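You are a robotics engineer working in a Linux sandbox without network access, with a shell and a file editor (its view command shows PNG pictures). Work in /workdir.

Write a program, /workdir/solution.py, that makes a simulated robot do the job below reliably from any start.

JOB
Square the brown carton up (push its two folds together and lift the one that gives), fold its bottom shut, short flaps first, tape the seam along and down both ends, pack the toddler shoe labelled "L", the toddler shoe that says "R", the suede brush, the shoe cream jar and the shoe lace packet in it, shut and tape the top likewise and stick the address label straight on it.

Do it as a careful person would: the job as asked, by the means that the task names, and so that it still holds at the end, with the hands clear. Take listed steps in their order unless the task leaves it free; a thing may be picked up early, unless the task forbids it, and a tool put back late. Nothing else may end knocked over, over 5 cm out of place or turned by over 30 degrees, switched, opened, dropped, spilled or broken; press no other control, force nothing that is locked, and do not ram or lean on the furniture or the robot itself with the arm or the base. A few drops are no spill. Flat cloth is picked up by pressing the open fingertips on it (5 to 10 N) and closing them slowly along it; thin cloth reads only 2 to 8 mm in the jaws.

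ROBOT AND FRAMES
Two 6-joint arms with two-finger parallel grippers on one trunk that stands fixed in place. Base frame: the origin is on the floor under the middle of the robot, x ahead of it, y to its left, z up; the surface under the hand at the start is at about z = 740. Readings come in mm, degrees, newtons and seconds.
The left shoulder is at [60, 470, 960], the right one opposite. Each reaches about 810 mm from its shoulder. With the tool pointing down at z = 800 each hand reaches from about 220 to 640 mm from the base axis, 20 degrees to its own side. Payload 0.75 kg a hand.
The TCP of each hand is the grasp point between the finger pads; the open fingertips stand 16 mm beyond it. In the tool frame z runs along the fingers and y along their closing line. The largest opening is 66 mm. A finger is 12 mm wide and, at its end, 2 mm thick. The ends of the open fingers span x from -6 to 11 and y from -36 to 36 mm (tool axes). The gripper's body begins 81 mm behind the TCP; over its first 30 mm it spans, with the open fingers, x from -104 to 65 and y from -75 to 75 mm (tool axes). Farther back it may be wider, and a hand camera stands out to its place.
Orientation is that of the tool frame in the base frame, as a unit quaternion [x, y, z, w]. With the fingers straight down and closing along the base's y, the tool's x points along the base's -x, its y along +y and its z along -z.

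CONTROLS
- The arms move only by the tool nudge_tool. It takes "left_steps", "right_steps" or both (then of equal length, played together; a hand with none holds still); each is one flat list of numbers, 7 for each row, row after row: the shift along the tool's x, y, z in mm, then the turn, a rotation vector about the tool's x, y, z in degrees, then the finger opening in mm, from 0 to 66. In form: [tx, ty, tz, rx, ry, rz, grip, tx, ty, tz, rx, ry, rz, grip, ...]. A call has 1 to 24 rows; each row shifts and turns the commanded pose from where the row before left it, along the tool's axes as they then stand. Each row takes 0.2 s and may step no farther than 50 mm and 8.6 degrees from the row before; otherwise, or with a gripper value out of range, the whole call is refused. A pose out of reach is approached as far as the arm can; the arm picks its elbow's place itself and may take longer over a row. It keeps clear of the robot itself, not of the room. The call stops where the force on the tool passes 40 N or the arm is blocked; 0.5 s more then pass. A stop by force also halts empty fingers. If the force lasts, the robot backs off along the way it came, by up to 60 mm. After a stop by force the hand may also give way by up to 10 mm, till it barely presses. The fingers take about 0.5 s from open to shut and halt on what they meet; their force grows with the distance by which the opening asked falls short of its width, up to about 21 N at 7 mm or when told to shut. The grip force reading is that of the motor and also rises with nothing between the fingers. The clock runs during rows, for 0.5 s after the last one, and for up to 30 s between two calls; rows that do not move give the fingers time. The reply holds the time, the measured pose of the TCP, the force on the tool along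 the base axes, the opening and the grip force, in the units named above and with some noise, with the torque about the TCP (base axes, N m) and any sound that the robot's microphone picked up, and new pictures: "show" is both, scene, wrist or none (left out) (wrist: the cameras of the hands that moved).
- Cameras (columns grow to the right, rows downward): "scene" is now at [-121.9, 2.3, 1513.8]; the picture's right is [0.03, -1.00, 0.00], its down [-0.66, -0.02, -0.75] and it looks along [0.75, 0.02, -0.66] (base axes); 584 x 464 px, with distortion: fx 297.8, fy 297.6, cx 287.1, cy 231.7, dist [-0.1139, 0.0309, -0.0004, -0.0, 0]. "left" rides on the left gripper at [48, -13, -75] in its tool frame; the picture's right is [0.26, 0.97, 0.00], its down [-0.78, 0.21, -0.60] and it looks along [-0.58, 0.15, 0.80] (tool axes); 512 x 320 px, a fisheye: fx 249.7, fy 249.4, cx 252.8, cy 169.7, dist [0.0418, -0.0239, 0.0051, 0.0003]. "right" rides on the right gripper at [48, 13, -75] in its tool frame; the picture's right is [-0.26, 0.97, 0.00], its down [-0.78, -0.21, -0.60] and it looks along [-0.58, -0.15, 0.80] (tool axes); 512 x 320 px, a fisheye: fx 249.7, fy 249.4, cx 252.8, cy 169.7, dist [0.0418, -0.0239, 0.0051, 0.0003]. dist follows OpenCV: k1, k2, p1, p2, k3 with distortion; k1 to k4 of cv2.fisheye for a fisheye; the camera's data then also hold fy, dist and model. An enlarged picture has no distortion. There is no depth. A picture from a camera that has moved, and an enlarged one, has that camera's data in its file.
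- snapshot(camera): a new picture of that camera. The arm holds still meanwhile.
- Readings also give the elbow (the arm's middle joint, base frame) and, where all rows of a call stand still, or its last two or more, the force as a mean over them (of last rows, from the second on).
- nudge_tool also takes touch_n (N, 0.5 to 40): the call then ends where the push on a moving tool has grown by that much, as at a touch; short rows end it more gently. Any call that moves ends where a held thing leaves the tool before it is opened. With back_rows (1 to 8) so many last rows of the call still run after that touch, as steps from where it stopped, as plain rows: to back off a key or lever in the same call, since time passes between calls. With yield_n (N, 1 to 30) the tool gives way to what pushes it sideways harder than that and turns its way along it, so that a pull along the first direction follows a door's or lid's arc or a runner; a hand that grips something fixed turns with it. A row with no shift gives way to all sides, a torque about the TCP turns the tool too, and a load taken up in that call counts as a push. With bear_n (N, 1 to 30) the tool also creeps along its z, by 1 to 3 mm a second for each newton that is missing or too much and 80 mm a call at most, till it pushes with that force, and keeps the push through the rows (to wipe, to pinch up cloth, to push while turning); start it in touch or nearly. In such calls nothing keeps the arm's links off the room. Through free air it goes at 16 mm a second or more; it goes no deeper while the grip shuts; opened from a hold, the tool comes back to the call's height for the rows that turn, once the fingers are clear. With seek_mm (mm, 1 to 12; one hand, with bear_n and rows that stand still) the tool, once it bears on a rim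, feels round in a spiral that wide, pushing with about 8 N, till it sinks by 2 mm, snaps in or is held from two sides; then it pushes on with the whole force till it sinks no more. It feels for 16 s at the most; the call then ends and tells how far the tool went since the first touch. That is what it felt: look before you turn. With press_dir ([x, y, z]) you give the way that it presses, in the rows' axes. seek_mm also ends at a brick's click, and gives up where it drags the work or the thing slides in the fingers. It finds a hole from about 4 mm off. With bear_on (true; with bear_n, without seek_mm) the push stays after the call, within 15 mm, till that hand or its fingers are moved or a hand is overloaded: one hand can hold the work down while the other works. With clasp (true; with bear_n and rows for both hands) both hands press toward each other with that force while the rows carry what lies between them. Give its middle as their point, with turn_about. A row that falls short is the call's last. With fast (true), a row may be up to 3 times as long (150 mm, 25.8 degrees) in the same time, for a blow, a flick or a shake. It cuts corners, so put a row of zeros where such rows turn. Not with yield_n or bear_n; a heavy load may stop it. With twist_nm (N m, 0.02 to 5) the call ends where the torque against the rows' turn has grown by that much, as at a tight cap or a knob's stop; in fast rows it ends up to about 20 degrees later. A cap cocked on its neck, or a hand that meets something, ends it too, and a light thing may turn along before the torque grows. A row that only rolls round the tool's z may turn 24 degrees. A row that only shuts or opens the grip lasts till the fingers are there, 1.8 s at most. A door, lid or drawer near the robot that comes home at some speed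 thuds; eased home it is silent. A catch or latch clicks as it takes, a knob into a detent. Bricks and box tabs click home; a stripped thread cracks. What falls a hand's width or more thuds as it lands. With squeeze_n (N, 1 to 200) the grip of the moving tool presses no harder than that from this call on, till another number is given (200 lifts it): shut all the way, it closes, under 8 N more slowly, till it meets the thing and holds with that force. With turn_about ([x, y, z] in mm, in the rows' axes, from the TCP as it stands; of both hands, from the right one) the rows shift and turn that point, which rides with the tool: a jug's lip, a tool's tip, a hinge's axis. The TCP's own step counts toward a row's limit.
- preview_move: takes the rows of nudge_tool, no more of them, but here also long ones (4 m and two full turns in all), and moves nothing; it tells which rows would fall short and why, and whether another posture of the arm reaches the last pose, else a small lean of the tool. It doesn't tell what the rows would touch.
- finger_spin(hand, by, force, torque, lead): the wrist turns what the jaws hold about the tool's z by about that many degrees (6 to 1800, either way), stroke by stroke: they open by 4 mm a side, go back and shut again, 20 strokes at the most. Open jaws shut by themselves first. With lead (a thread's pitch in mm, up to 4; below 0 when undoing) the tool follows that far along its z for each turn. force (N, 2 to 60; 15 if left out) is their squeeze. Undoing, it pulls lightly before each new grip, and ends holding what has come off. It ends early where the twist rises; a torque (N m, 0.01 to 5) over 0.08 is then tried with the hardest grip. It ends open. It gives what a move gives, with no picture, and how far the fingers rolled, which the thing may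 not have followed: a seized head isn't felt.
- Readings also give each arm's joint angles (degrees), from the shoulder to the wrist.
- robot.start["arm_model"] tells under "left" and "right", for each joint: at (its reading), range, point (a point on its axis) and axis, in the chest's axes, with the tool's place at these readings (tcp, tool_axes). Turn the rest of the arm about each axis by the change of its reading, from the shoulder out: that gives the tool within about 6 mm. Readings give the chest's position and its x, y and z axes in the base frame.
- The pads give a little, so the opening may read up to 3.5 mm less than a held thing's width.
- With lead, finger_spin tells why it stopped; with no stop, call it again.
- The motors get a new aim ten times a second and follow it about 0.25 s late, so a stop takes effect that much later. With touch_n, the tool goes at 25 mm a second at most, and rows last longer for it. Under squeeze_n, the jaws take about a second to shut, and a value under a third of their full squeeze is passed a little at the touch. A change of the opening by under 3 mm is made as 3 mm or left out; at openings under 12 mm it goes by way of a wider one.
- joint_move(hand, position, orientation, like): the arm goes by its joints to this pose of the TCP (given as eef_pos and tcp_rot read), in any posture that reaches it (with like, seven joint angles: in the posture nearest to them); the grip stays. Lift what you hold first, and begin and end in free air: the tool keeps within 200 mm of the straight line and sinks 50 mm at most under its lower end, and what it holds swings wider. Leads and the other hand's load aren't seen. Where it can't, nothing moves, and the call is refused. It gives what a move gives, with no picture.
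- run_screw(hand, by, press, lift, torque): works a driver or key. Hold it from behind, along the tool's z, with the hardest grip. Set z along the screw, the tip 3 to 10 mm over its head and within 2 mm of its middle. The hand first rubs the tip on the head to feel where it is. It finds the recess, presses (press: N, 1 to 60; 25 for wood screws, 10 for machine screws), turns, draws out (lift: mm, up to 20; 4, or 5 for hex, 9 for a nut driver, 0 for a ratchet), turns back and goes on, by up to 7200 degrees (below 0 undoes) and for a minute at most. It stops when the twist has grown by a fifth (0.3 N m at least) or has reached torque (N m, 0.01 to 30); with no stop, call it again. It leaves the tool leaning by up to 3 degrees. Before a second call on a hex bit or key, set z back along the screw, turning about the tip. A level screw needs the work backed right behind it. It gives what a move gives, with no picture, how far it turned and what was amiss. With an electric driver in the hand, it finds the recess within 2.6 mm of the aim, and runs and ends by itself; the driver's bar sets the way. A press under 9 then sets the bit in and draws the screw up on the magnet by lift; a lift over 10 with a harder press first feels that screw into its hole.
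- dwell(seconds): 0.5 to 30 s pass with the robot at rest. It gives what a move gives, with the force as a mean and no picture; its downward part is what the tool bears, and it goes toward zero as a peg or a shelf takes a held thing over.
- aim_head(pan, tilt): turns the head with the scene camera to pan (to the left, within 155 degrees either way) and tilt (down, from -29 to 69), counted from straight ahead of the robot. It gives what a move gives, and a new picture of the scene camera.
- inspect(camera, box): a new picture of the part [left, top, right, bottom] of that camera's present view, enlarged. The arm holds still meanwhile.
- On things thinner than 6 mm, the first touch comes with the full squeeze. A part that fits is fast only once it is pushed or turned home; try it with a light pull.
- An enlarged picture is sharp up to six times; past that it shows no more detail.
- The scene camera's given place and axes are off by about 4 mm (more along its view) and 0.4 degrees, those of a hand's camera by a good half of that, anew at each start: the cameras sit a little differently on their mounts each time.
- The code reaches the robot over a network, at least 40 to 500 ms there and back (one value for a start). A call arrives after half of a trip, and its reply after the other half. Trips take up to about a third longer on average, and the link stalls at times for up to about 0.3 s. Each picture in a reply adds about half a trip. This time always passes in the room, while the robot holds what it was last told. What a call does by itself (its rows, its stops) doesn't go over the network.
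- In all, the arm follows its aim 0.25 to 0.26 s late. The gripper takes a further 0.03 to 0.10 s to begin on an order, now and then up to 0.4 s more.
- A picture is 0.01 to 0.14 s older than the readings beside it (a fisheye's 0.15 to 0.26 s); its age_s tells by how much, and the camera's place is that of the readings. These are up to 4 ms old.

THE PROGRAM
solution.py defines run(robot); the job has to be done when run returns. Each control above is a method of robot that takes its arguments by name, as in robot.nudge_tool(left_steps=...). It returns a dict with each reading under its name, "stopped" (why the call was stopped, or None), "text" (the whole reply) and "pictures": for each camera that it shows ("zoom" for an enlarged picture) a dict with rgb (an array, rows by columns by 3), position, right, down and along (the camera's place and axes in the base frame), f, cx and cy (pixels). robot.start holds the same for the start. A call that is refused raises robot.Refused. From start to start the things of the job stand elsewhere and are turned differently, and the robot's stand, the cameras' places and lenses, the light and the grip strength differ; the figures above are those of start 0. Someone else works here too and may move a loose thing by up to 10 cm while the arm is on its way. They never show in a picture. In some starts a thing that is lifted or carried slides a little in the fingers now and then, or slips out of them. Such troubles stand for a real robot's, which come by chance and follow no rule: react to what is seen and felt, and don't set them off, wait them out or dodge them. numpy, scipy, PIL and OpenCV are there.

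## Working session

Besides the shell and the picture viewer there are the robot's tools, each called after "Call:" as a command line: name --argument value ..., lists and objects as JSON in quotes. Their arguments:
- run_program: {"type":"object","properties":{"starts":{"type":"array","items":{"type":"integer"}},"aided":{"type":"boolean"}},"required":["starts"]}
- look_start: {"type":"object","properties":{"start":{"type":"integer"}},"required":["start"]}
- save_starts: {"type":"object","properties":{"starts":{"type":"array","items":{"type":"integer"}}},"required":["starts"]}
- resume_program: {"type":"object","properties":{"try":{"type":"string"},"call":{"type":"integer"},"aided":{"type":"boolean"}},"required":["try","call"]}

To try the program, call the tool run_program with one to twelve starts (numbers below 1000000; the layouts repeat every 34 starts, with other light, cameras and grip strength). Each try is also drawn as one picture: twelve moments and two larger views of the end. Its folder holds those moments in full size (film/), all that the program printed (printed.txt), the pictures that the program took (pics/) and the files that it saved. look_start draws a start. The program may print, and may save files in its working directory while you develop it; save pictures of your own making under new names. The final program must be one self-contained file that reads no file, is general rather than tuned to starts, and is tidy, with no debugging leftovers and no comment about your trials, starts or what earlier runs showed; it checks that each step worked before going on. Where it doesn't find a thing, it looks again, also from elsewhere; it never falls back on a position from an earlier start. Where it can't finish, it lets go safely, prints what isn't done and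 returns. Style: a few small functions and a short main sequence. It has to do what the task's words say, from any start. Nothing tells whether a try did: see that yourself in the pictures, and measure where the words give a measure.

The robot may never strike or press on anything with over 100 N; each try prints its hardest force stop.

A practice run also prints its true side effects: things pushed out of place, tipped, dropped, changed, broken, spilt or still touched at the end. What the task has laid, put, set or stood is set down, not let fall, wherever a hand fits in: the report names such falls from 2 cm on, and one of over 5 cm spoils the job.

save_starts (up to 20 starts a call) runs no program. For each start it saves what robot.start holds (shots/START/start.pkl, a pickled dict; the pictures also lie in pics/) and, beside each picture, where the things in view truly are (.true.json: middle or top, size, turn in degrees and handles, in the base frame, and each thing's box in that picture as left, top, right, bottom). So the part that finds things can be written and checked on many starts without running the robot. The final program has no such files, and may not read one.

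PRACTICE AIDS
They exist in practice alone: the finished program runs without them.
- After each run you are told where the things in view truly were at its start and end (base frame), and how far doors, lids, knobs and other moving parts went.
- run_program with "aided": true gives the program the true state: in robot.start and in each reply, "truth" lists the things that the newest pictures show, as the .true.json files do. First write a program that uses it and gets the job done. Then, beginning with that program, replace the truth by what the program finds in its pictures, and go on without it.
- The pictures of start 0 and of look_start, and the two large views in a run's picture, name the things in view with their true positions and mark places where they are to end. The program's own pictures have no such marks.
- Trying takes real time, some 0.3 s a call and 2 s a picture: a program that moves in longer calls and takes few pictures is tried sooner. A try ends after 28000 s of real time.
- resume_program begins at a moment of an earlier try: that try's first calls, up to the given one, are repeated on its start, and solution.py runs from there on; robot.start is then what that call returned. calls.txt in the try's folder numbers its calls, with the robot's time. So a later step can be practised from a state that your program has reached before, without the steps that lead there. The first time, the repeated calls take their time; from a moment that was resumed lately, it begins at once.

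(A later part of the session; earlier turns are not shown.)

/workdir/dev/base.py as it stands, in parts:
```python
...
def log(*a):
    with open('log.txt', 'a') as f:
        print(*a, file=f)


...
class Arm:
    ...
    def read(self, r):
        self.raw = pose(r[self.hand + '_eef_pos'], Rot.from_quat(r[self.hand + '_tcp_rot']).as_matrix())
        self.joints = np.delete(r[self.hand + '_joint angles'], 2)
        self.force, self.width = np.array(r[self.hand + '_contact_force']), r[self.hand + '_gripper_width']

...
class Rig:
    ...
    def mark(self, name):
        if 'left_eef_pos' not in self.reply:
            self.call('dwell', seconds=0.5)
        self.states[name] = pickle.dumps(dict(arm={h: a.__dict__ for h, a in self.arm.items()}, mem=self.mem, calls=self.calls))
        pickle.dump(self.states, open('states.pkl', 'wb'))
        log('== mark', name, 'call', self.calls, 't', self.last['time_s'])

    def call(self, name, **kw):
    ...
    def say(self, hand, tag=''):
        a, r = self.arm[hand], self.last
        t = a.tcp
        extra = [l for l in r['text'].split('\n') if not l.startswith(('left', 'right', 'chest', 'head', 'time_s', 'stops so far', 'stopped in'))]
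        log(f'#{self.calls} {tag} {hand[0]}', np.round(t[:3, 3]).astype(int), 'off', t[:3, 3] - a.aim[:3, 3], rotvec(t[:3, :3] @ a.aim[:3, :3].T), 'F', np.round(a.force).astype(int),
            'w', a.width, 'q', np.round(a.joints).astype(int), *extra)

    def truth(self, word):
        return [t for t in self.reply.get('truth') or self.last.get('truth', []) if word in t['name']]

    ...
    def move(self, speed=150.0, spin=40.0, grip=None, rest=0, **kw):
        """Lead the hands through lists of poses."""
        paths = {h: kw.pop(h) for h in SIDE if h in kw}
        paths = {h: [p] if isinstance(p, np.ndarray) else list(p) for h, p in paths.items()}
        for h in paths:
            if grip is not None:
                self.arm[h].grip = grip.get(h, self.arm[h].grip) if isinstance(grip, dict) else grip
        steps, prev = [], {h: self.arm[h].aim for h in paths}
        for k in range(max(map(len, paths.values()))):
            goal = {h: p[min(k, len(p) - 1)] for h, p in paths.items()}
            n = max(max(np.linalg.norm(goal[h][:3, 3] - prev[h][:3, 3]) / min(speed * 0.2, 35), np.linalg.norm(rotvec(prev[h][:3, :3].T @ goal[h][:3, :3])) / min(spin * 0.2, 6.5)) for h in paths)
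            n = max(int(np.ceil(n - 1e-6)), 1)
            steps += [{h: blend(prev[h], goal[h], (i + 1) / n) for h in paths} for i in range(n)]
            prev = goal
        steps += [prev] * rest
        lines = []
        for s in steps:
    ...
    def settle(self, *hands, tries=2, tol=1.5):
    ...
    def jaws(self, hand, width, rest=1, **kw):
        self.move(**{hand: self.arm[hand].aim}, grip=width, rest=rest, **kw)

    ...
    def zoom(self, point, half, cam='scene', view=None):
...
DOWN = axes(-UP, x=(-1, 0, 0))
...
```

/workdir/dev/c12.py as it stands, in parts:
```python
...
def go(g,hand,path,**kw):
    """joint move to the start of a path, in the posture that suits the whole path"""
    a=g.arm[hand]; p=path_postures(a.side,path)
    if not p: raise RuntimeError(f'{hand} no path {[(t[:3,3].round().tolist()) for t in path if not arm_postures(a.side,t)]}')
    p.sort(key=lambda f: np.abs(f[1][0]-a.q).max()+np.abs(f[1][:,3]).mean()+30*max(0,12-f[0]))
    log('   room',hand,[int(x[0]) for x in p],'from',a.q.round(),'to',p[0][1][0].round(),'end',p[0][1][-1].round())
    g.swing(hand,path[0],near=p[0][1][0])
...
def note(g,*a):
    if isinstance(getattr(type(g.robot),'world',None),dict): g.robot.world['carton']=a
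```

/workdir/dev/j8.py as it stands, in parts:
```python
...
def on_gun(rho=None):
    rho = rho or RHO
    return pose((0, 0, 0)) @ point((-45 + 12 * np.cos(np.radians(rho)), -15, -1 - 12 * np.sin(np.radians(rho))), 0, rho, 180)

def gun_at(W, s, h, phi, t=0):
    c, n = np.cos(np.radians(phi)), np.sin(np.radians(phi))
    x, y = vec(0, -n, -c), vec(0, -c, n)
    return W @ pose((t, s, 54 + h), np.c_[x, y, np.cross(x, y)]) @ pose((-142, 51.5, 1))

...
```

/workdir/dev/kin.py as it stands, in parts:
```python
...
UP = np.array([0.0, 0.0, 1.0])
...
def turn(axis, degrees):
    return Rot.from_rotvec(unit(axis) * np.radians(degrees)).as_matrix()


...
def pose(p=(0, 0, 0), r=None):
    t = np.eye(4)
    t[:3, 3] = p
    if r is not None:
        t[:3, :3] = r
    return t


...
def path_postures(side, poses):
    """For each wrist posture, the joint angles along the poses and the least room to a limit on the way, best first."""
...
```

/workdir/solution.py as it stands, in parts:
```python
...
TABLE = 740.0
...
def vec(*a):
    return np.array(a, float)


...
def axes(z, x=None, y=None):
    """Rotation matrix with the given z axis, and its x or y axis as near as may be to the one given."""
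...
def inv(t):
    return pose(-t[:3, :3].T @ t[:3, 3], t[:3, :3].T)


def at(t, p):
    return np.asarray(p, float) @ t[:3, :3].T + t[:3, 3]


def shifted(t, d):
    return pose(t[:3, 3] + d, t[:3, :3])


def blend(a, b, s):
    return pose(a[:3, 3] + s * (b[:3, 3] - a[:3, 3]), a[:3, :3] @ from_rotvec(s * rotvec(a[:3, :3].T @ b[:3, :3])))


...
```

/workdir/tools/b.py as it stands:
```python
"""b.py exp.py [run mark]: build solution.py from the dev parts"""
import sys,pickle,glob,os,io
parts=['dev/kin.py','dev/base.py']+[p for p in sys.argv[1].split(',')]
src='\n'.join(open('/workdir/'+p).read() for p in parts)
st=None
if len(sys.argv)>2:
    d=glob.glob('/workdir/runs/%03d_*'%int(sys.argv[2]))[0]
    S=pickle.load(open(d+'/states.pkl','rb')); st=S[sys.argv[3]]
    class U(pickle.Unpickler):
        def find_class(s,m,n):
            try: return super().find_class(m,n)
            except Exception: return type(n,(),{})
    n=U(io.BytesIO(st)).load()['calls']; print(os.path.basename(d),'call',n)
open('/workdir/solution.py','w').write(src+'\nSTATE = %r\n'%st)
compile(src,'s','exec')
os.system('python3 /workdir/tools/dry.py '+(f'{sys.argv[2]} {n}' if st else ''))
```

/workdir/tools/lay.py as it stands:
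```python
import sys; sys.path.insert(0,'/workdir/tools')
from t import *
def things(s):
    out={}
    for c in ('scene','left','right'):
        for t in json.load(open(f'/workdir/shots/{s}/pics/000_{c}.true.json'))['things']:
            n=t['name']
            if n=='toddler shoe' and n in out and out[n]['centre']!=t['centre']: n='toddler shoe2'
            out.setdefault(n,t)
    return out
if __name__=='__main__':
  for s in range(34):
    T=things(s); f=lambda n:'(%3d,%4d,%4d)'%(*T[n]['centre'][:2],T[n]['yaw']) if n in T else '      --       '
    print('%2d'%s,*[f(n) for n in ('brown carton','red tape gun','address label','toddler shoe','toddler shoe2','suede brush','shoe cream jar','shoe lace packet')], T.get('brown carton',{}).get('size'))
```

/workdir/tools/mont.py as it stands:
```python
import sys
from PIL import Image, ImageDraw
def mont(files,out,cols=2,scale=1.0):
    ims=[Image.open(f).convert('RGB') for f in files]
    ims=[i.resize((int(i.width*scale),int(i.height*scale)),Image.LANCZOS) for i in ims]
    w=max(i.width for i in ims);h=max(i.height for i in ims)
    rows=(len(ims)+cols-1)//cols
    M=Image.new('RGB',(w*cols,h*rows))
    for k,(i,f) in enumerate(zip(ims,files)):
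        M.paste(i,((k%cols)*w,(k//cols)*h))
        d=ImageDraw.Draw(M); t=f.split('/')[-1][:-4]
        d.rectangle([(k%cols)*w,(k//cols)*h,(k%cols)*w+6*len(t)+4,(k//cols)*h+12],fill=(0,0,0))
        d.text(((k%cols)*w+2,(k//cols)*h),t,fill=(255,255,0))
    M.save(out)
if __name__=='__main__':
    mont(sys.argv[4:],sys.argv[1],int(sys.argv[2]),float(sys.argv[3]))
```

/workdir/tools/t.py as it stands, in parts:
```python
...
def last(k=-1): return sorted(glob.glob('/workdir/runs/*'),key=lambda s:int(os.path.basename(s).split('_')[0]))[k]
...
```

View /workdir/v/a.png

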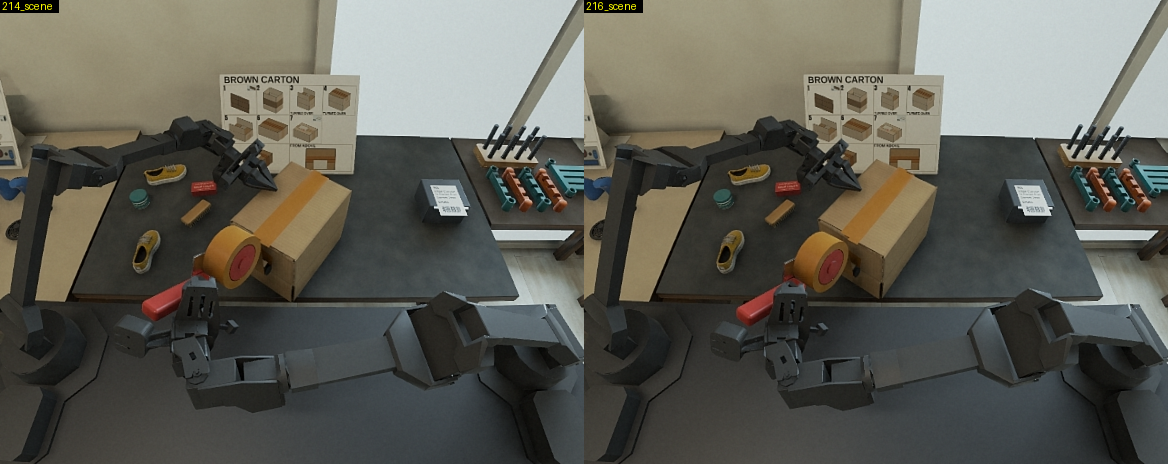

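```bash
cd /workdir
python3 tools/lay.py; cat > /tmp/r6.py <<'EOF'
import sys; sys.path.insert(0,'/workdir/tools')
from t import *
from col import point
exec(open('/workdir/dev/j8.py').read().split('def gunrel')[0])
keys=np.array([(-155,10,8),(-155,-45,8),(-125,-45,8),(-125,10,10),(0,11,16),(122,11,25),(155,10,35),(152,-15,56),(130,-20,58),(130,-55,58),(142,-75,50),(142,-75,25)],float)
K=np.concatenate([np.linspace(a,b,3,endpoint=False) for a,b in zip(keys,keys[1:])])
Y=[50,56,62,68,74,80,90]
for c in ((350,-50),(380,-50),(350,0),(380,0),(350,50),(380,50)):
  print(c,'(q3min far,near,min|q5|)')
  for rho in (47,58,70):
    row=[]
    for yaw in Y:
        W=pose((*c,877),turn(UP,yaw))
        p=path_postures(-1,[gun_at(W,*k)@on_gun(rho) for k in K])
        if not p: row.append('%12s'%'.'); continue
        q=max((x[1] for x in p),key=joint_room)
        row.append('%12s'%('%d,%d,%d'%(q[:12,2].min(),q[12:,2].min(),abs(q[:,4]).min())))
    print('   rho %3d'%rho,*row)
print('          ',*['%12d'%a for a in Y])
EOF
python3 /tmp/r6.py
```

```text
 0       --              --              --        (495, 393,  10) (397, 305,  -2) (623, 498, 156) (760, 372,  80) (566, 298, -78) None
 1 (491,  50, -90)       --        (561,-500, -90) (421, 335,   0) (442, 242,-177) (556, 344,   0) (688, 317,-165) (557, 415,  34) [240.0, 101.0, 4.0]
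 2 (345,  90, -76)       --        (431,-477, -77) (372, 405, -15) (340, 291, -21) (561, 193, 132) (507, 426, 123) (598, 303,  82) [240.0, 101.0, 4.0]
 3 (425,  62, -85)       --        (584,-511,-126) (529, 390, -32) (398, 285,  -4) (543, 228, 167) (646, 190,  45) (730, 298, -54) [240.0, 101.0, 4.0]
 4 (379,  73, -84)       --        (438,-505, -74) (437, 442,  31) (357, 272,  12) (537, 288, -42) (568, 185, 160) (672, 327, 176) [240.0, 101.0, 4.0]
 5       --        (455,-198,   5) (511,-350, -90) (371, 485,   0) (508, 403,  88) (619, 366,-153) (494, 570,  88) (649, 442,-176) None
 6 (395,  34,-105)       --        (557,-560,-104) (336, 232,  -6) (511, 263,   8) (564,  72,  70) (409, 382,-106) (690, 264, 150) [240.0, 101.0, 4.0]
 7 (441, 200, -90) (455,-198,   5) (511,-350, -90) (371, 485,   0) (330, 391, -23) (506, 379,-109) (595, 498,-172) (680, 501,-179) [240.0, 101.0, 4.0]
 8 (491, 150, -90) (505,-248,   5) (561,-400, -90) (421, 435,   0) (421, 345,   0) (459, 537,-103) (709, 463,  49) (643, 372, 168) [240.0, 101.0, 4.0]
 9       --        (505,-248,   5) (561,-400, -90) (421, 435,   0) (421, 345,   0) (604, 336,  19) (395, 525, -80) (614, 521, -98) None
10 (441,   0, -90)       --        (511,-550, -90) (371, 285,   0) (371, 195,   0) (623, 100,  63) (675, 202, -39) (554, 365, -57) [240.0, 101.0, 4.0]
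11 (491, 150, -90)       --        (561,-400, -90) (421, 435,   0) (628, 525,  92) (641, 346, -95) (717, 429,-109) (546, 458, 126) [240.0, 101.0, 4.0]
12 (441, 100, -90) (455,-298,   5) (511,-450, -90) (371, 385,   0) (669, 396, -71) (504, 267, -34) (558, 453, -73) (606, 263, -88) [240.0, 101.0, 4.0]
13 (441, 150, -90)       --        (511,-400, -90) (371, 435,   0) (371, 345,   0) (600, 522, -69) (493, 466, 170) (631, 392,  68) [240.0, 101.0, 4.0]
14       --        (455,-298,   5) (511,-450, -90) (371, 385,   0) (524, 276,  19) (663, 342, -45) (418, 470,-177) (545, 447,-123) None
15 (421,  76, -75)       --        (551,-480, -88) (454, 350,  -2) (429, 449,  -6) (308, 328,-126) (618, 338, -11) (612, 243,-119) [240.0, 101.0, 4.0]
16 (389,  16, -92)       --        (558,-518,-120) (383, 346, -19) (383, 211, 157) (559, 191,-104) (645, 308,-124) (527, 397,  84) [240.0, 101.0, 4.0]
17 (487, 167, -83) (587,-212,  -2) (565,-377, -82) (471, 487, -13) (789, 499,-165) (712, 225,-114) (647, 489,  27) (510, 348,  -4) [240.0, 101.0, 4.0]
18       --              --        (444,-560, -98) (316, 316,  21) (344, 214,  -2) (655, 150, 149) (483, 209,-144) (584, 358,  87) None
19       --              --        (414,-578, -99) (366, 306,  -3) (350, 192, -10) (627, 211, -73) (625, 339,  15) (547, 274, -93) None
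20 (476, 123, -86)       --        (386,-451, -82) (401, 458,   1) (411, 307, -12) (598, 312,  35) (542, 537, -61) (706, 307, 142) [240.0, 101.0, 4.0]
21 (334,  26, -93)       --        (435,-533,-111) (320, 361, -11) (432, 228, -20) (583, 221,  65) (586, 415,  91) (494, 435, -28) [240.0, 101.0, 4.0]
22 (406,  71, -89)       --        (602,-538, -60) (349, 369,  -9) (366, 276,   0) (504, 261,-102) (492, 434, 140) (605, 307, 111) [240.0, 101.0, 4.0]
23 (441, 100, -90) (455,-298,   5) (511,-450, -90) (371, 385,   0) (371, 295,   0) (659, 282,-126) (436, 478, -21) (559, 353, 167) [240.0, 101.0, 4.0]
24       --              --        (567,-492, -66) (394, 437,   9) (393, 271,  -8) (624, 122,  85) (644, 299,  54) (512, 348, -65) None
25 (422,  32, -79)       --        (427,-526, -96) (366, 342,   8) (395, 237,-166) (477, 441,  47) (713, 240, 134) (612, 304,  35) [240.0, 101.0, 4.0]
26 (372, 187, -74)       --        (547,-385, -77) (338, 497,  13) (432, 395,  12) (608, 415,-145) (506, 504,  15) (624, 562, -92) [240.0, 101.0, 4.0]
27 (290, 147, -79) (418,-230,  12) (556,-433, -81) (334, 442,   8) (390, 352,  10) (433, 541, -50) (569, 262,  17) (618, 419, 128) [240.0, 101.0, 4.0]
28       --        (474,-173,  -8) (524,-363,-122) (440, 502, -11) (339, 399,   8) (439, 605, 167) (321, 572, -20) (555, 435,  75) None
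29       --        (456,-154,  -1) (394,-378,-116) (348, 482, -11) (586, 264,  94) (485, 428, 140) (406, 583, 140) (600, 451, 154) None
30 (441, 100, -90)       --        (511,-450, -90) (371, 385,   0) (319, 288, -24) (505, 342,  87) (602, 464,-139) (679, 367, 139) [240.0, 101.0, 4.0]
31 (349, 162, -75)       --        (613,-485, -57) (356, 356,   7) (528, 272,   4) (695, 306,  32) (345, 466,-153) (527, 447,  57) [240.0, 101.0, 4.0]
32 (412, 116, -66)       --        (496,-479, -86) (350, 399,  28) (371, 295,   0) (608, 399, -96) (527, 351, -49) (486, 472,  38) [240.0, 101.0, 4.0]
33       --        (455,-298,   5) (511,-450, -90) (371, 385,   0) (371, 295,   0) (554, 350, -65) (624, 152, 173) (670, 313, 178) None
(350, -50) (q3min far,near,min|q5|)
   rho  47     85,27,34     80,55,36     74,71,39     68,85,42     60,90,40     51,90,37     28,89,26
   rho  58     96,55,17     91,71,22     85,84,26     79,96,25    72,100,23     64,99,22     47,97,13
   rho  70     105,72,7     100,85,6      95,96,6     88,107,6     81,109,5     74,107,6     58,104,1
(380, -50) (q3min far,near,min|q5|)
   rho  47     79,33,35     73,58,38     66,74,41     59,86,42     49,86,40     37,86,33            .
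   rho  58     90,58,19     84,73,24     78,87,25     71,96,24     63,96,23     53,95,22      27,92,7
   rho  70     100,74,7      94,87,7      88,98,7     81,105,6     73,105,4     64,103,3      45,99,0
(350, 0) (q3min far,near,min|q5|)
   rho  47            .            .     65,51,39     58,69,43     48,80,43     36,80,38            .
   rho  58            .     84,50,20     78,68,25     71,83,26     63,91,25     53,90,23     28,88,14
   rho  70      99,51,3      94,69,8      88,82,8      82,94,8     74,100,7      65,99,5      46,96,2
(380, 0) (q3min far,near,min|q5|)
   rho  47            .     64,22,39     57,54,42     47,71,45     33,76,41            .            .
   rho  58     83,20,19     77,53,23     70,71,28     63,84,27     53,87,25     40,86,22            .
   rho  70      93,54,6      88,71,9      81,84,8      74,96,7      65,96,6      55,95,4      25,91,2
(350, 50) (q3min far,near,min|q5|)
   rho  47            .            .            .     43,47,46     27,66,46            .            .
   rho  58            .            .     68,46,25     61,66,29     51,80,28     37,80,26            .
   rho  70            .      86,46,7     80,65,10      73,80,9      64,90,8      54,89,6      21,86,3
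(380, 50) (q3min far,near,min|q5|)
   rho  47            .            .            .     25,51,49            .            .            .
   rho  58            .            .     60,49,28     50,68,30     37,75,28            .            .
   rho  70            .     80,49,10     73,67,11     64,82,10      54,86,9      40,85,7            .
                     50           56           62           68           74           80           90
```

```bash
cd /workdir && for n in 028 033 034 036 037 038 039; do echo "## $n"; sed -n '/^def main/,/^STATE/p' runs/${n}_start12/solution.py | grep -v '^STATE' | grep -v '^$' | tail -22; done
```

```text
## 028
def main(g):
    begin(g)
    C = square(g, flat_frame(441, 100, 0))
    g.mark('held')
    lock(g, C)
    g.move(left=shifted(g.L.aim, UP * 60), rest=2); g.tell('carton')
    g.zoom(C[:3, 3], 200)
## 033
def main(g):
    F = true_lying(g, flat_frame(447, 102, -1)); C = lying(F); note(g, C)
    g.move(right=shifted(g.R.aim, C[:3, 1] * -50), left=shifted(g.L.aim, -UP * 7 - C[:3, 1] * 4), rest=1); g.say('left')
    fold_lying(g, F, 'right')
    g.mark('right')
    F = true_lying(g, F); C = lying(F); note(g, C)
    go(g, 'right', [press_top(F, 'right', -150, 260), press_top(F, 'right', -70, 220)])
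    g.move(right=press_top(F, 'right', -70, 200)); g.settle('right')
    g.move(right=press_top(F, 'right', -66, 156), speed=40, rest=1); g.say('right')
    g.move(left=[shifted(g.L.aim, UP * 60), shifted(g.L.aim, UP * 80 + C[:3, 1] * 160 + C[:3, 2] * 80)], show='scene'); flaps(g)
    fold_lying(g, F, 'left')
    g.move(right=[shifted(g.R.aim, UP * 60), shifted(g.R.aim, UP * 100 - C[:3, 1] * 160)], show='scene', rest=1); flaps(g)
    g.zoom(F[:3, 3] + UP * 80, 180)
    g.mark('left')
## 034
def main(g):
    F = true_lying(g, flat_frame(459, 105, -2)); C = lying(F); note(g, C)
    W = standing(370, 0, 62)
    go(g, 'right', [point((300, -250, 1030), 70, 80)])
    stand(g, C, W); note(g, W)
    go(g, 'left', [point((300, 300, 1050), -60, 80)])
    g.mark('stood')
    W = true_standing(g, W); note(g, W)
    arc = [sink(W, 270, a) for a in range(35, 146, 10)]
    go(g, 'right', [back(arc[0], 70)] + arc)
    g.move(right=arc[0], grip=0); g.settle('right')
    for top, wait in ((115, 0), (115, 10), (135, 0), (150, 0)):
        g.move(right=[sink(W, 270, a) for a in np.linspace(60, top, 8)], speed=50, rest=1, show='scene'); g.say('right'); flaps(g, top)
        if wait: g.call('dwell', seconds=wait)
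        g.move(right=[sink(W, 270, a) for a in np.linspace(top, 35, 6)], speed=80, rest=1, show='scene'); flaps(g, 'free')
    g.zoom(W[:3, 3], 200)
## 036
def main(g):
    W = true_standing(g, standing(370, 0, 62)); note(g, W)
    for wall in (270, 90):
        arc = [sink(W, wall, a) for a in range(45, 129, 9)]
        g.move(right=[back(arc[0], 30), arc[0]], grip=0); g.settle('right')
        g.move(right=arc, speed=50, rest=1, show='scene'); g.say('right'); flaps(g, wall)
        for k in range(3):
            g.move(right=g.R.aim, rest=16, show='scene'); g.say('right'); flaps(g, wall)
        g.move(right=[back(sink(W, wall, 100), 30), back(sink(W, wall, 60), 60)], speed=80, rest=1, show='scene'); flaps(g, 'free')
    g.move(right=back(g.R.aim, 30))
    g.mark('sunk')
    W = true_standing(g, W); note(g, W)
    longs(g, W)
    g.zoom(W[:3, 3] + UP * 50, 200)
## 037
def main(g):
    W = true_standing(g, standing(370, 0, 58)); note(g, W)
    longs(g, W)
    g.zoom(W[:3, 3] + UP * 50, 200)
## 038
    g.move(right=E(0), speed=20, rest=1, show='scene'); g.say('right'); flaps(g)
    for A in ((5, 10, 15), (22, 30), (38, 45)):
        g.move(right=[E(a) for a in A], speed=35, rest=1, show='scene'); g.say('right'); flaps(g)
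    g.zoom(W[:3, 3] + UP * 50, 130)
    g.jaws('left', 20, rest=2)
    g.move(left=way[::-1], show='scene'); flaps(g)
    g.move(right=[E(a) for a in range(55, 96, 10)], speed=45, rest=10, show='scene'); g.say('right'); flaps(g)
    g.move(right=[E(70, -10), E(50, -30)], rest=2, show='scene'); flaps(g)
    g.mark('one')
    W = true_standing(g, W); note(g, W)
    R = lambda a, dz=0: pose(flap_tip(W, 180, a, 52, 40, 5)[:3, 3] + UP * dz, W[:3, :3]) @ point((0, 0, 0), 25, 45)
    g.move(right=R(40, 15)); g.settle('right')
    g.move(right=[R(a) for a in range(40, 91, 10)] + [R(90, -22)], speed=45, rest=1, show='scene'); g.say('right'); flaps(g)
    W = true_standing(g, W); note(g, W)
    l = [Lfold(W, a) for a in range(-12, 100, 8)]
    go(g, 'left', [back(l[0], 60)] + l)
    g.move(left=l[0], grip=66); g.settle('left')
    for k in (5, 10):
        g.move(left=l[k - 4:k + 1], speed=45, rest=1, show='scene'); g.say('left'); flaps(g)
    g.move(left=l[11:] + [shifted(W @ point((0, 40, 54), -90, 50, 180), -UP * 20)], speed=40, rest=1, show='scene'); g.say('left'); flaps(g)
    g.move(right=back(shifted(g.R.aim, UP * 40), 60), rest=1, show='scene'); g.say('left'); flaps(g)
    g.zoom(W[:3, 3] + UP * 50, 200)
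## 039
def main(g):
    W = true_standing(g, standing(370, 0, 58)); note(g, W)
    R = lambda a, dz=0: pose(flap_tip(W, 180, a, 58, 45, 5)[:3, 3] + UP * dz, W[:3, :3]) @ point((0, 0, 0), 25, 45)
    E = lambda a, p=14: left_fold(W, a, p)
    g.move(left=shifted(g.L.aim, vec(30, 200, 30)))
    go(g, 'left', [shifted(back(E(0), 90), UP * 50), E(0, -15)] + [E(a) for a in range(0, 91, 10)])
    g.move(left=E(0, -15), right=R(40, 15), grip=0); g.settle('right', 'left')
    g.move(right=[R(a) for a in range(40, 91, 10)] + [R(90, -10)], speed=45, rest=1, show='scene'); g.say('right'); flaps(g)
    g.move(left=E(0), speed=20, rest=1, show='scene'); g.say('left'); flaps(g)
    for A in ((5, 10, 15, 22, 30), (38, 45, 60), (75, 90)):
        g.move(left=[E(a) for a in A], speed=35, rest=1, show='scene'); g.say('left'); flaps(g)
    g.move(right=back(shifted(g.R.aim, UP * 40), 60), rest=1, show='scene'); g.say('left'); flaps(g)
    g.zoom(W[:3, 3] + UP * 50, 200)
```

```bash
cd /workdir && python3 tools/mont.py v/a.png 3 0.75 $(for n in 27 29 21 6 17 26; do ls shots/$n/pics/*scene.png; done); for n in 027 028; do cut -c1-200 runs/${n}_start12/log.txt | head -24; done
```

```text
   room left [32, 19] from [ 18.  -9. 105.   0.  85.  18.] to [ 22.  13.  96.  25.  64. 102.] end [ 22.  35. 106.  39.  37.  81.]
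   room right [30, 12] from [55. 30. 60.  0. 92. 54.] to [ 30.  13.  95.  17.  64. -67.] end [ 44.  22.  98.  29.  22. -39.]
#9  l [445 234 758] off [3.6 0.8 0.7] [ 0.1 -0.4  0.3] F [-8  7  6] w 50.4 q [ 23  34 107  37  33  82]
#9  r [ 420 -196  758] off [ 3.7 -4.1 -0.7] [-0.5 -0.2 -0.6] F [-7 -8  2] w 0.0 q [ 30  35 104  29  36 -81]
    bw=178 lw=2
    bw=178 lw=2
#11 STOP stopped in row 13 (right hand): the arm was blocked (hand on something outside); the comma r [ 475 -161  898] off [  43.5 -106.5  -17.6] [-2.6  1.2 -6.4] F [-2 -2 -2] w 0.0 q [ 30  19 106  40
#11  l [454 247 759] off [12.7 13.8  1.3] [ 0.3 -0.4  2.4] F [-3  2  3] w 49.4 q [ 22  34 107  37  32  83]
#11  r [ 475 -161  898] off [0. 0. 0.] [0. 0. 0.] F [-2 -2 -2] w 0.0 q [ 30  19 106  40  24 -55]
    btf=0 bw=178 c [466, 119, 784] y-82 t21 c inside [418, 143, 865] y-82 tNone fbf=0 ftf=0 kbf=0 lbf=0 ltf=0 lw=2
    btf=0 bw=178 c [457, 114, 742] y-82 t0 c inside [413, 108, 829] y-82 tNone fbf=0 kbf=0 lbf=0 ltf=0 lw=2
#16  l [441  92 915] off [ 4.1  5.9 -2. ] [ 0.3 -0.   0.8] F [ 0 -2  4] w 0.0 q [ 43  22  92   9  37 -22]
    bw=178 c [457, 114, 742] y-82 t0 c inside [413, 108, 829] y-82 tNone fbf=0 ftf=-0 kbf=0 lbf=0 ltf=0 lw=2
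#17  l [446 140 915] off [ 8.6 11.4 -4.5] [0.9 0.2 1.5] F [ 8 -5 -2] w 0.0 q [ 38  18  99  12  36 -29]
    btf=0 bw=178 c [457, 114, 742] y-82 t0 c inside [413, 108, 829] y-82 tNone fbf=0 ftf=-0 kbf=0 lbf=0 ltf=0 lw=2
== mark held call 17 t 39.0
   room right [14, -22] from [ 39.  18. 103.  40.  23. -51.] to [ 54.  45. 135.   6. -90.   0.] end [ 66.  53.  99.  40. -68. -18.]
#22  r [340 -54 821] off [-2.5  0.  -7.7] [-0.7  0.5 -0.1] F [ 2  2 -5] w 0.0 q [ 60  47 124  15 -80  -3]
#23  r [343 -33 828] off [-57.6 -43.1  -0.1] [ 0.   0.1 15.3] F [ 0 -6  4] w 0.0 q [ 63  47 120  22 -76  -5] the right forearm leant on something, up to 10 N
    btf=0 bw=178 c [457, 114, 742] y-82 t0 c inside [413, 108, 829] y-82 tNone fbf=0 ftf=-0 kbf=0 lbf=0 ltf=0 lw=2
    btf=0 bw=178 c [457, 114, 742] y-82 t0 c inside [413, 108, 829] y-82 tNone fbf=0 ftf=-0 kbf=0 lbf=0 ltf=0 lw=2
    btf=0 bw=178 c [457, 114, 742] y-82 t0 c inside [413, 108, 829] y-82 tNone fbf=0 ftf=-0 kbf=0 lbf=0 ltf=0 lw=2
== mark end call 27 t 52.7
   room left [32, -24] from [ 18.  -9. 105.   0.  85.  18.] to [ 22.  11. 101.  30.  60.   8.] end [ 22.  35. 110.  50.  35. -19.]
   room right [31, -12] from [55. 30. 60.  0. 92. 54.] to [27. 13. 95. 22. 64. 19.] end [ 49.  20. 101.   4.  17.  45.]
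#9  l [426 238 754] off [-0.3  0.4  2.3] [-0.2  0.   0.3] F [-7  5  8] w 0.0 q [ 22  33 112  49  32 -20]
#10  l [429 232 754] off [2.9 2.7 2.2] [-0.1 -0.   0.3] F [-10  10  10] w 0.0 q [ 23  34 111  48  32 -18]
#10  r [ 431 -193  763] off [ 4.5 -3.3  1.3] [-0.5 -0.7 -0.3] F [-8 -9  5] w 0.0 q [ 28  35 103  36  37   2]
    bw=178 lw=2
#11  l [430 232 755] off [4.  2.1 2.4] [-0.1 -0.2  0.3] F [-6  8  7] w 0.0 q [ 23  34 111  48  32 -18]
#11  r [ 425 -194  769] off [-0.4 -3.1 -5.8] [-0.7  0.6 -0.1] F [ 8  0 -5] w 0.0 q [ 27  33 106  41  34  -4]
     [('left ', [442, 138, 750], 2.0), ('back ', [438, -67, 756], 178.0)]
#12  l [430 231 755] off [4.2 1.9 2.4] [-0.1 -0.2  0.3] F [-5  9  7] w 0.0 q [ 23  34 111  48  31 -18]
#12  r [ 425 -194  780] off [ 0.4 -5.1 -5.9] [-1.   0.6  0.3] F [ 8 -1 -5] w 0.0 q [ 27  31 107  42  34  -5]
     [('left ', [442, 138, 752], 2.0), ('back ', [439, -67, 764], 178.0)]
#13  l [430 231 755] off [4.4 1.8 2.4] [-0.1 -0.2  0.3] F [-5  7  7] w 0.0 q [ 23  34 111  48  31 -18]
#13  r [ 426 -194  790] off [ 1.2 -7.2 -7.3] [-0.9  0.3 -0. ] F [ 7 -2 -4] w 0.0 q [ 27  29 109  44  32  -8]
     [('left ', [442, 138, 754], 2.0), ('back ', [440, -66, 771], 178.0)]
#14  l [431 232 754] off [4.9 2.1 2.4] [-0.1 -0.2  0.3] F [-5  8  8] w 0.0 q [ 23  34 111  48  31 -18]
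#14  r [ 426 -193  802] off [ 2.3 -9.6 -7.3] [-1.   0.4 -0.3] F [ 8 -3 -4] w 0.0 q [ 27  27 110  46  32  -8]
     [('left ', [443, 138, 756], 2.0), ('back ', [441, -66, 778], 178.0)]
#15  l [433 234 754] off [6.5 4.  1.9] [-0.3  0.2  1.4] F [-6 13  8] w 0.0 q [ 22  34 111  48  32 -18]
#15  r [428 -62 926] off [ 8.4 -8.5  8.2] [ 0.3 -0.8 -1.3] F [ -9 -21  13] w 0.0 q [ 46  19 101   6  18  44]
    btf=0 bw=101 c [446, 100, 742] y-90 t0 c inside [402, 100, 829] y-90 tNone fbf=0 ftf=0 kbf=0 lbf=0 ltf=0 lw=79
    btf=0 bw=99 c [446, 101, 742] y-90 t0 c inside [401, 101, 828] y-90 tNone fbf=0 ftf=0 kbf=0 lbf=0 ltf=0 lw=81
#19  l [439  85 932] off [ 1.6 -1.3 14.6] [-0.9 -0.8  0. ] F [-3  5 19] w 0.0 q [ 44  21  91  10  38 -22]
    btf=0 bw=100 c [448, 103, 742] y-91 t0 c inside [403, 104, 828] y-91 tNone fbf=0 ftf=0 kbf=0 lbf=0 ltf=0 lw=80
```

View /workdir/v/a.png

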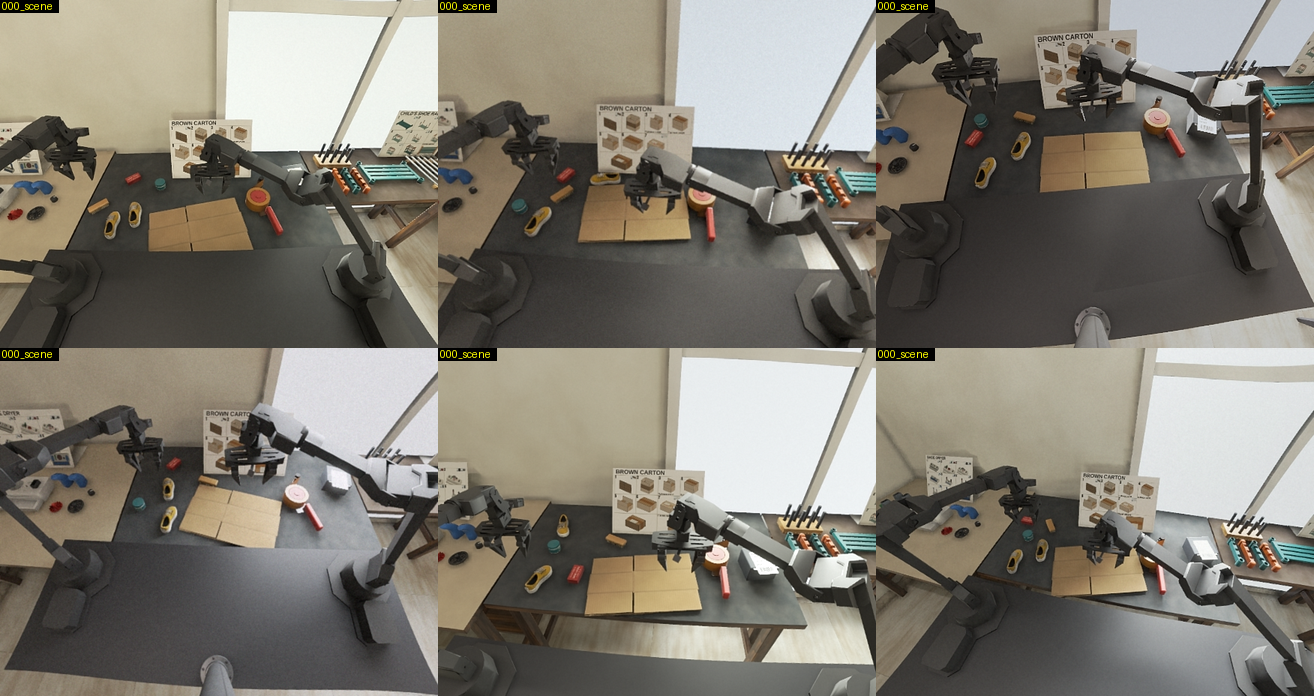

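```bash
cd /workdir && sed -n '/^def main/,/^STATE/p' runs/038_start12/solution.py | head -12; python3 - <<'EOF'
s=open('/workdir/dev/base.py').read()
s=s.replace("""                for h in paths:
                    self.say(h, 'STOP ' + r['stopped'][:90])
                    a = self.arm[h]
                    a.sent, a.aim, a.q = a.raw, a.tcp, a.joints.copy()
                return r['stopped']""","""                for h, a in self.arm.items():
                    a.sent = a.raw
                    if h in paths:
                        self.say(h, 'STOP ' + r['stopped'][:90])
                        a.aim, a.q = a.tcp, a.joints.copy()
                return r['stopped']""")
open('/workdir/dev/base.py','w').write(s)
EOF
cat > dev/p1.py <<'EOF'
def point(tip, az, el, roll=0):
    r = turn(UP, az) @ turn((0, 1, 0), el - 90) @ DOWN @ turn(UP, roll)
    return pose(np.asarray(tip, float) - 16 * r[:, 2], r)

def flat_frame(x, y, yaw):
    return pose((x, y, TABLE), turn(UP, yaw))

def standing(x, y, yaw, z=137):
    return pose((x, y, TABLE + z), turn(UP, yaw))

def lying(F):
    return F @ pose((0, 0, 88.5), axes((-1, 0, 0), x=UP))

def back(t, d):
    return t @ pose((0, 0, -d))

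def raised(t, d):
    return shifted(t, UP * d)

def yaw_of(t):
    return np.degrees(np.arctan2(t[1, 0], t[0, 0]))

def flap_tip(wall, a, r, along=0, off=6):
    d, h = (120, 47) if wall % 180 else (85, 50.5)
    s, c = np.sin(np.radians(a)), np.cos(np.radians(a))
    return turn(UP, wall) @ vec(d - r * s + off * c, along, h + r * c + off * s)

def flaps(g, tag=''):
    def one(t):
        n=t['name'][13:].replace(' flap','').replace('back','K').replace('front','F').replace('left','L').replace('right','R').replace(' bottom','b').replace(' top','t').replace(' wall','w')
        return f"{n}={t['now']:.0f}" if 'now' in t else f"{n}{[int(x) for x in t.get('centre',t.get('top'))]} y{t['yaw']:.0f} t{t.get('tilt')}"
    log('    ',g.calls,tag,g.last['time_s'],' '.join(sorted(one(t) for t in g.truth('carton') if not (abs(t.get('now',9))<1 and 'top' in t['name']))))

def true_lying(g, guess):
    t = [t for t in g.truth('carton') if t['name'] == 'brown carton']
    return flat_frame(*t[0]['centre'][:2], t[0]['yaw'] + 90) if t else guess

def true_standing(g, guess):
    g.call('aim_head', pan=0, tilt=52); flaps(g)
    t = g.truth('carton inside')
    if not t: return guess
    yaw = yaw_of(guess)
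    W = pose((*t[0]['top'][:2], guess[2, 3]), turn(UP, yaw + (t[0]['yaw'] + 90 - yaw + 90) % 180 - 90))
    note(g, W)
    return W

PINCH = pose((86.75, -20, 95), turn((1, 0, 0), -25)) @ pose((0, 0, 16), axes(-UP, x=(0, 1, 0)))

def stand(g, C, W):
    A = standing(W[0, 3] + 15, W[1, 3] + 30, 15)
    def K(s):
        k = blend(C, A, s)
        low = min(at(k, (x, y, z))[2] for x in (-88.5, 88.5) for z in (-137, 0) for y in (-123, 123))
        return raised(k, TABLE + min(200 * s, 20) - low)
    way = [K(s) @ PINCH for s in np.linspace(0.1, 1, 10)] + [raised(blend(A, W, s), 20) @ PINCH for s in np.linspace(0.2, 1, 5)]
    T = C @ PINCH
    go(g, 'left', [shifted(back(T, 70), C[:3, 1] * 70 + UP * 110), back(T, 70), T] + way)
    g.move(left=back(T, 65), grip=40, rest=1); g.settle('left')
    g.move(left=T, rest=1); g.settle('left')
    g.jaws('left', 0, rest=2); g.say('left')
    g.move(left=way, speed=100, rest=1); g.settle('left')
    g.move(left=raised(W, -4) @ PINCH, speed=40, rest=2)
    g.jaws('left', 30, rest=2)
    g.move(left=back(g.L.aim, 80))

def sink_shorts(g, W):
    def P(wall, a):
        return W @ point(flap_tip(wall, a, np.interp(a, [60, 140], [62, 50]), 20 if wall == 270 else -20, 5), 0, 72)
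    for wall in (270, 90):
        arc = [P(wall, a) for a in range(36, 129, 9)]
        if wall == 270: go(g, 'right', [back(arc[0], 70)] + arc)
        g.move(right=[back(arc[0], 30), arc[0]], grip=0); g.settle('right')
        g.move(right=arc, speed=50, rest=12, show='scene'); flaps(g, wall)
        g.move(right=[back(P(wall, 100), 30), back(P(wall, 60), 60)], speed=80, rest=1, show='scene'); flaps(g, 'free')
    g.move(right=shifted(back(g.R.aim, 30), -W[:3, 0] * 90))

def wedge(W, s, h, lean=0, t=-15):
    return W @ pose((t, s, 47 + h), turn((1, 0, 0), -lean)) @ point((0, 0, 0), 180, 75)

def right_fold(W, a, press=14):
    return W @ point(flap_tip(180, a, 86.4, 82, 2) + UP * (8 - press), 25, np.interp(a, [15, 55, 95], [10, 24, 40])) @ pose((0, 0, 20))

def left_fold(W, a, press=14):
    return W @ point(flap_tip(0, a, 86.4, 45, 2) + UP * (8 - press), 190, np.interp(a, [15, 90], [10, 22]), 180) @ pose((0, 0, 20))

def fold_right_long(g, W):
    E = lambda a, p=14: right_fold(W, a, p)
    way = [wedge(W, 90, 150, 30), wedge(W, 10, 60, 14), wedge(W, 0, 15)]
    go(g, 'right', [raised(back(E(0), 90), 50), E(0, -15)] + [E(a) for a in range(0, 96, 10)])
    go(g, 'left', way + [wedge(W, 0, -35)])
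    g.move(left=way, grip=66); g.settle('left')
    g.move(left=wedge(W, 0, -34), speed=30, rest=1, show='scene'); flaps(g, 'wedge')
    g.move(right=E(0, -15), grip=0); g.settle('right')
    g.move(right=[E(a) for a in (0, 5, 10, 15, 22, 30, 38, 45)], speed=35, rest=1, show='scene'); flaps(g, 45)
    g.jaws('left', 20, rest=2)
    g.move(left=way[::-1] + [shifted(way[0], W[:3, 0] * 200)])
    g.move(right=[E(a) for a in range(55, 96, 10)], speed=45, rest=5, show='scene'); flaps(g, 90)
    g.move(right=[E(70, -10), E(50, -30)], rest=2)

def fold_left_long(g, W):
    R = lambda a, dz=0: W @ point(flap_tip(180, a, 58, 45, 5) + UP * dz, 25, 45)
    E = lambda a, p=14: left_fold(W, a, p)
    go(g, 'left', [raised(back(E(0), 90), 50), E(0, -15)] + [E(a) for a in range(0, 91, 10)])
    g.move(left=E(0, -15), right=R(40, 15), grip=0); g.settle('right', 'left')
    g.move(right=[R(a) for a in range(40, 91, 10)] + [R(90, -10)], speed=45, rest=1)
    g.move(left=[E(a) for a in (0, 5, 10, 15, 22, 30, 38, 45, 60, 75, 90)], speed=35, rest=1, show='scene'); g.say('left'); flaps(g)
    g.move(right=back(raised(g.R.aim, 40), 60), rest=1)

def on_gun(rho):
    return point((-45 + 12 * np.cos(np.radians(rho)), -15, -1 - 12 * np.sin(np.radians(rho))), 0, rho, 180)

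def gun_at(W, s, h, phi, t=0):
    c, n = np.cos(np.radians(phi)), np.sin(np.radians(phi))
    x, y = vec(0, -n, -c), vec(0, -c, n)
    return W @ pose((t, s, 54 + h), np.c_[x, y, np.cross(x, y)]) @ pose((-142, 51.5, 1))

def gunrel(g):
    for t in g.truth('tape gun'):
        I = inv(g.R.tcp @ inv(g.mem['hold']))
        c, h = at(I, t['centre']), at(I, t['handles'][0])
        return c, c + 1.5 * (c - h + (-94, -17, 0))

def tilted(G, a):
    k = G @ pose(r=turn((0, 1, 0), a))
    k = shifted(k, at(G, (150, -50, -29)) - at(k, (150, -50, -29)))
    return shifted(k, np.clip(-a / 62, -1, 0) * 0 * G[:3, 0])

def take_gun(g, G, W, rho=55):
    H = g.mem['hold'] = on_gun(rho)
    def tilted(a, yaw=0):
        k = pose(r=turn(UP, yaw)) @ pose(r=G[:3, :3]) @ pose(r=turn((0, 1, 0), a))
        k = shifted(k, at(G, (-45, -15, 0)) - at(k, (-45, -15, 0)))
        return raised(k, TABLE - at(k, (150, 0, -29))[2]) @ H
    T = G @ H
    up = [tilted(a) for a in np.linspace(0, 50, 17)]
    way = [raised(tilted(56), 20), raised(tilted(70, -45), 40), gun_at(W, -190, 10, 12) @ H]
    go(g, 'right', [raised(T, 90), T] + up + [blend(a, b, s) for a, b in zip(way, way[1:]) for s in (0, .25, .5, .75)])
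    g.move(right=raised(T, 35), grip=45); g.settle('right')
    g.move(right=T, speed=60, rest=1); g.settle('right')
    g.jaws('right', 0, rest=2)
    g.move(right=up, speed=80, spin=25, rest=1, show='scene'); log('   gun', g.R.width, gunrel(g))
    g.R.burden = vec(*at(inv(H), (25, 0, -4)), 4)
    g.move(right=way, speed=100, spin=30, rest=1, show='scene'); log('   gun', g.R.width, gunrel(g))
    nose = gunrel(g)[1]
    g.mem['hold'] = on_gun(rho + nose[2] / 3.3)

def tape(g, W):
    T = lambda s, h, phi, t=0: gun_at(W, s, h, phi, t) @ g.mem['hold']
    look = lambda s, h=0: g.zoom(at(W, (0, s, 54 + h)), 90)
    def step(*keys, speed=30):
        g.move(right=[T(*k) for k in keys], speed=speed, spin=20, rest=1, show='scene')
        p = at(inv(W) @ g.R.tcp @ inv(g.mem['hold']), (142, -51.5, -1)) - (0, 0, 54)
        log('  #', g.calls, keys[-1], 'roller t,s,h', p, 'F', W[:3, :3].T @ g.R.force, 'w', g.R.width, 'q3', g.R.joints[2], gunrel(g))
    if 'half' not in g.mem:
        step((-165, -50, 8), speed=80); g.settle('right')
        step((-98, -50, 8), (-98, -5, 8), (-98, 14, 10), (-85, 4, 14), (-15, 4, 16))
        L = lambda h: W @ point((55, -10, 54 + h), 185, 30, 180)
        g.move(left=[raised(g.L.aim, 35), L(25)]); g.move(left=L(-14), speed=40, rest=1); flaps(g)
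        g.mem['half'] = 1; g.mark('half')
    step((60, 4, 20), (122, 4, 28), (156, 10, 38), speed=40)
    step((156, -18, 58)); look(120, -20)
    step((102, -20, 60)); look(120, -20)
    step((102, -60, 60)); look(120, -40)
    g.mark('down')
    step((140, -58, 60), (144, -78, 50)); look(120, -40)
    step((136, -80, 20))
    step((175, -70, 25), (170, 30, 10), (60, 60, 10), speed=80); look(90, -20); flaps(g)
    g.mem.pop('half')
EOF
cat > dev/m.py <<'EOF'
def main(g):
    F = true_lying(g, flat_frame(459, 105, -2)); C = lying(F); note(g, C)
    W = standing(372, -15, 67)
    go(g, 'right', [point((300, -250, 1030), 70, 80)])
    stand(g, C, W); note(g, W)
    go(g, 'left', [point((300, 300, 1050), -60, 80)])
    W = true_standing(g, W)
    sink_shorts(g, W)
    W = true_standing(g, W)
    g.mark('sunk')
    fold_right_long(g, W)
    W = true_standing(g, W)
    g.mark('one')
    fold_left_long(g, W)
    g.move(right=shifted(g.R.aim, vec(-20, -120, 20)))
    W = true_standing(g, W)
    g.mark('shut')
    take_gun(g, pose((455, -298, 769), turn(UP, 5)), W)
    g.mark('gun')
    tape(g, W)
EOF
echo dev/c12.py,dev/p1.py > P; python3 tools/b.py $(cat P),dev/m.py 33 left
```

```text
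def main(g):
    W = true_standing(g, standing(370, 0, 58)); note(g, W)
    way = [wedge(W, 90, 150, 30), wedge(W, 10, 60, 14), wedge(W, 0, 15)]
    E = lambda a, p=14: edge_fold(W, a, p)
    g.move(right=E(0, -15), grip=0); g.settle('right')
    g.move(right=E(0), speed=20, rest=1, show='scene'); g.say('right'); flaps(g)
    for A in ((5, 10, 15), (22, 30), (38, 45)):
        g.move(right=[E(a) for a in A], speed=35, rest=1, show='scene'); g.say('right'); flaps(g)
    g.zoom(W[:3, 3] + UP * 50, 130)
    g.jaws('left', 20, rest=2)
    g.move(left=way[::-1], show='scene'); flaps(g)
    g.move(right=[E(a) for a in range(55, 96, 10)], speed=45, rest=10, show='scene'); g.say('right'); flaps(g)
SWEEP left [ 274.  183. 1022.] {'up+y': (10, 'finger', np.float64(0.7)), 'up+x': (11, 'finger', np.float64(0.7))}
HANDS [367. -33. 902.] [447. -70. 990.] [(9, 'finger', 'rail')]
HANDS [367. -33. 902.] [447. -70. 990.] [(9, 'finger', 'rail')]
JUMP right [ 29.9   3.6 135.7 -59.8  17.4 -98.4] [ 29.9  10.1 136.8 -80.8  15.2 -76.4]
JUMP right [ 29.9  10.1 136.8 -80.8  15.2 -76.4] [  29.9   15.5  137.3 -103.3   15.9  -53.2]
JUMP right [  30.    22.1  136.7 -124.7   19.2  -30.9] [  29.1   18.2  134.8 -104.9   14.1  -51.9]
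JUMP right [  29.1   18.2  134.8 -104.9   14.1  -51.9] [ 28.3  16.  132.9 -73.5  12.4 -84.1]
JUMP right [ 28.3  16.  132.9 -73.5  12.4 -84.1] [  27.5   14.2  130.8  -43.7   14.9 -114.6]
DRY FAIL RuntimeError('right out of reach [ 349.    -9.5 1123.6] [  49.7    8.3  114.4  155.5   48.9 -175.6]') [(600, 'tape(g, W)'), (571, 'step((60, 4, 20), (122, 4, 28), (156, 10, 38), speed=40)')]
room right [48, 0] from [  36.   14.   85.   15.   56. -119.] to [ 39. -12. 107.   5.  77. -32.] end [ 39. -12. 107.   5.  77. -32.] room left [25, -38] from [ -11.  -13.  147. -104.  -71.   51.] to [  74.  -10.  153. -126.   66.   61.] end [ 53.  23.  72. -14.  64.  34.] room left [44, 0] from [ 57.  16.  74. -17.  67.  37.] to [ 32. -19. 109.   5.  81. -29.] end [ 32. -19. 109.   5.  81. -29.] room right [31, 1] from [ 38. -12. 107.   8.  78. -33.] to [ 44.  35.  39.   7.  89. -22.] end [ 47.  38.  63.   7.  63. -23.] room right [37, 26] from [60.  3. 88.  4. 72. -8.] to [  10.    8.  109.   85.   79. -117.] end [ 34.  32.  85.  62.  49. -95.] room left [24, -18] from [ 34. -20. 110.   2.  78. -26.] to [ 68.   8.  81. -11.  59. -46.] end [ 54.  46.  50.  13.  77. -61.] room left [23, 40] from [ 41. -13. 105.   5.  52. -77.] to [  17.   11.  106.  -97.  -82. -116.] end [  43.   29.  101.  -89.  -53. -125.] room right [-6, -48] from [ 15.  -1. 106.  50.  70. -93.] to [ 31.   4. 136. -62.  17. -97.] end [ 23.  18.  73.  44.  62. -80.]
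033_start12 call 48
```

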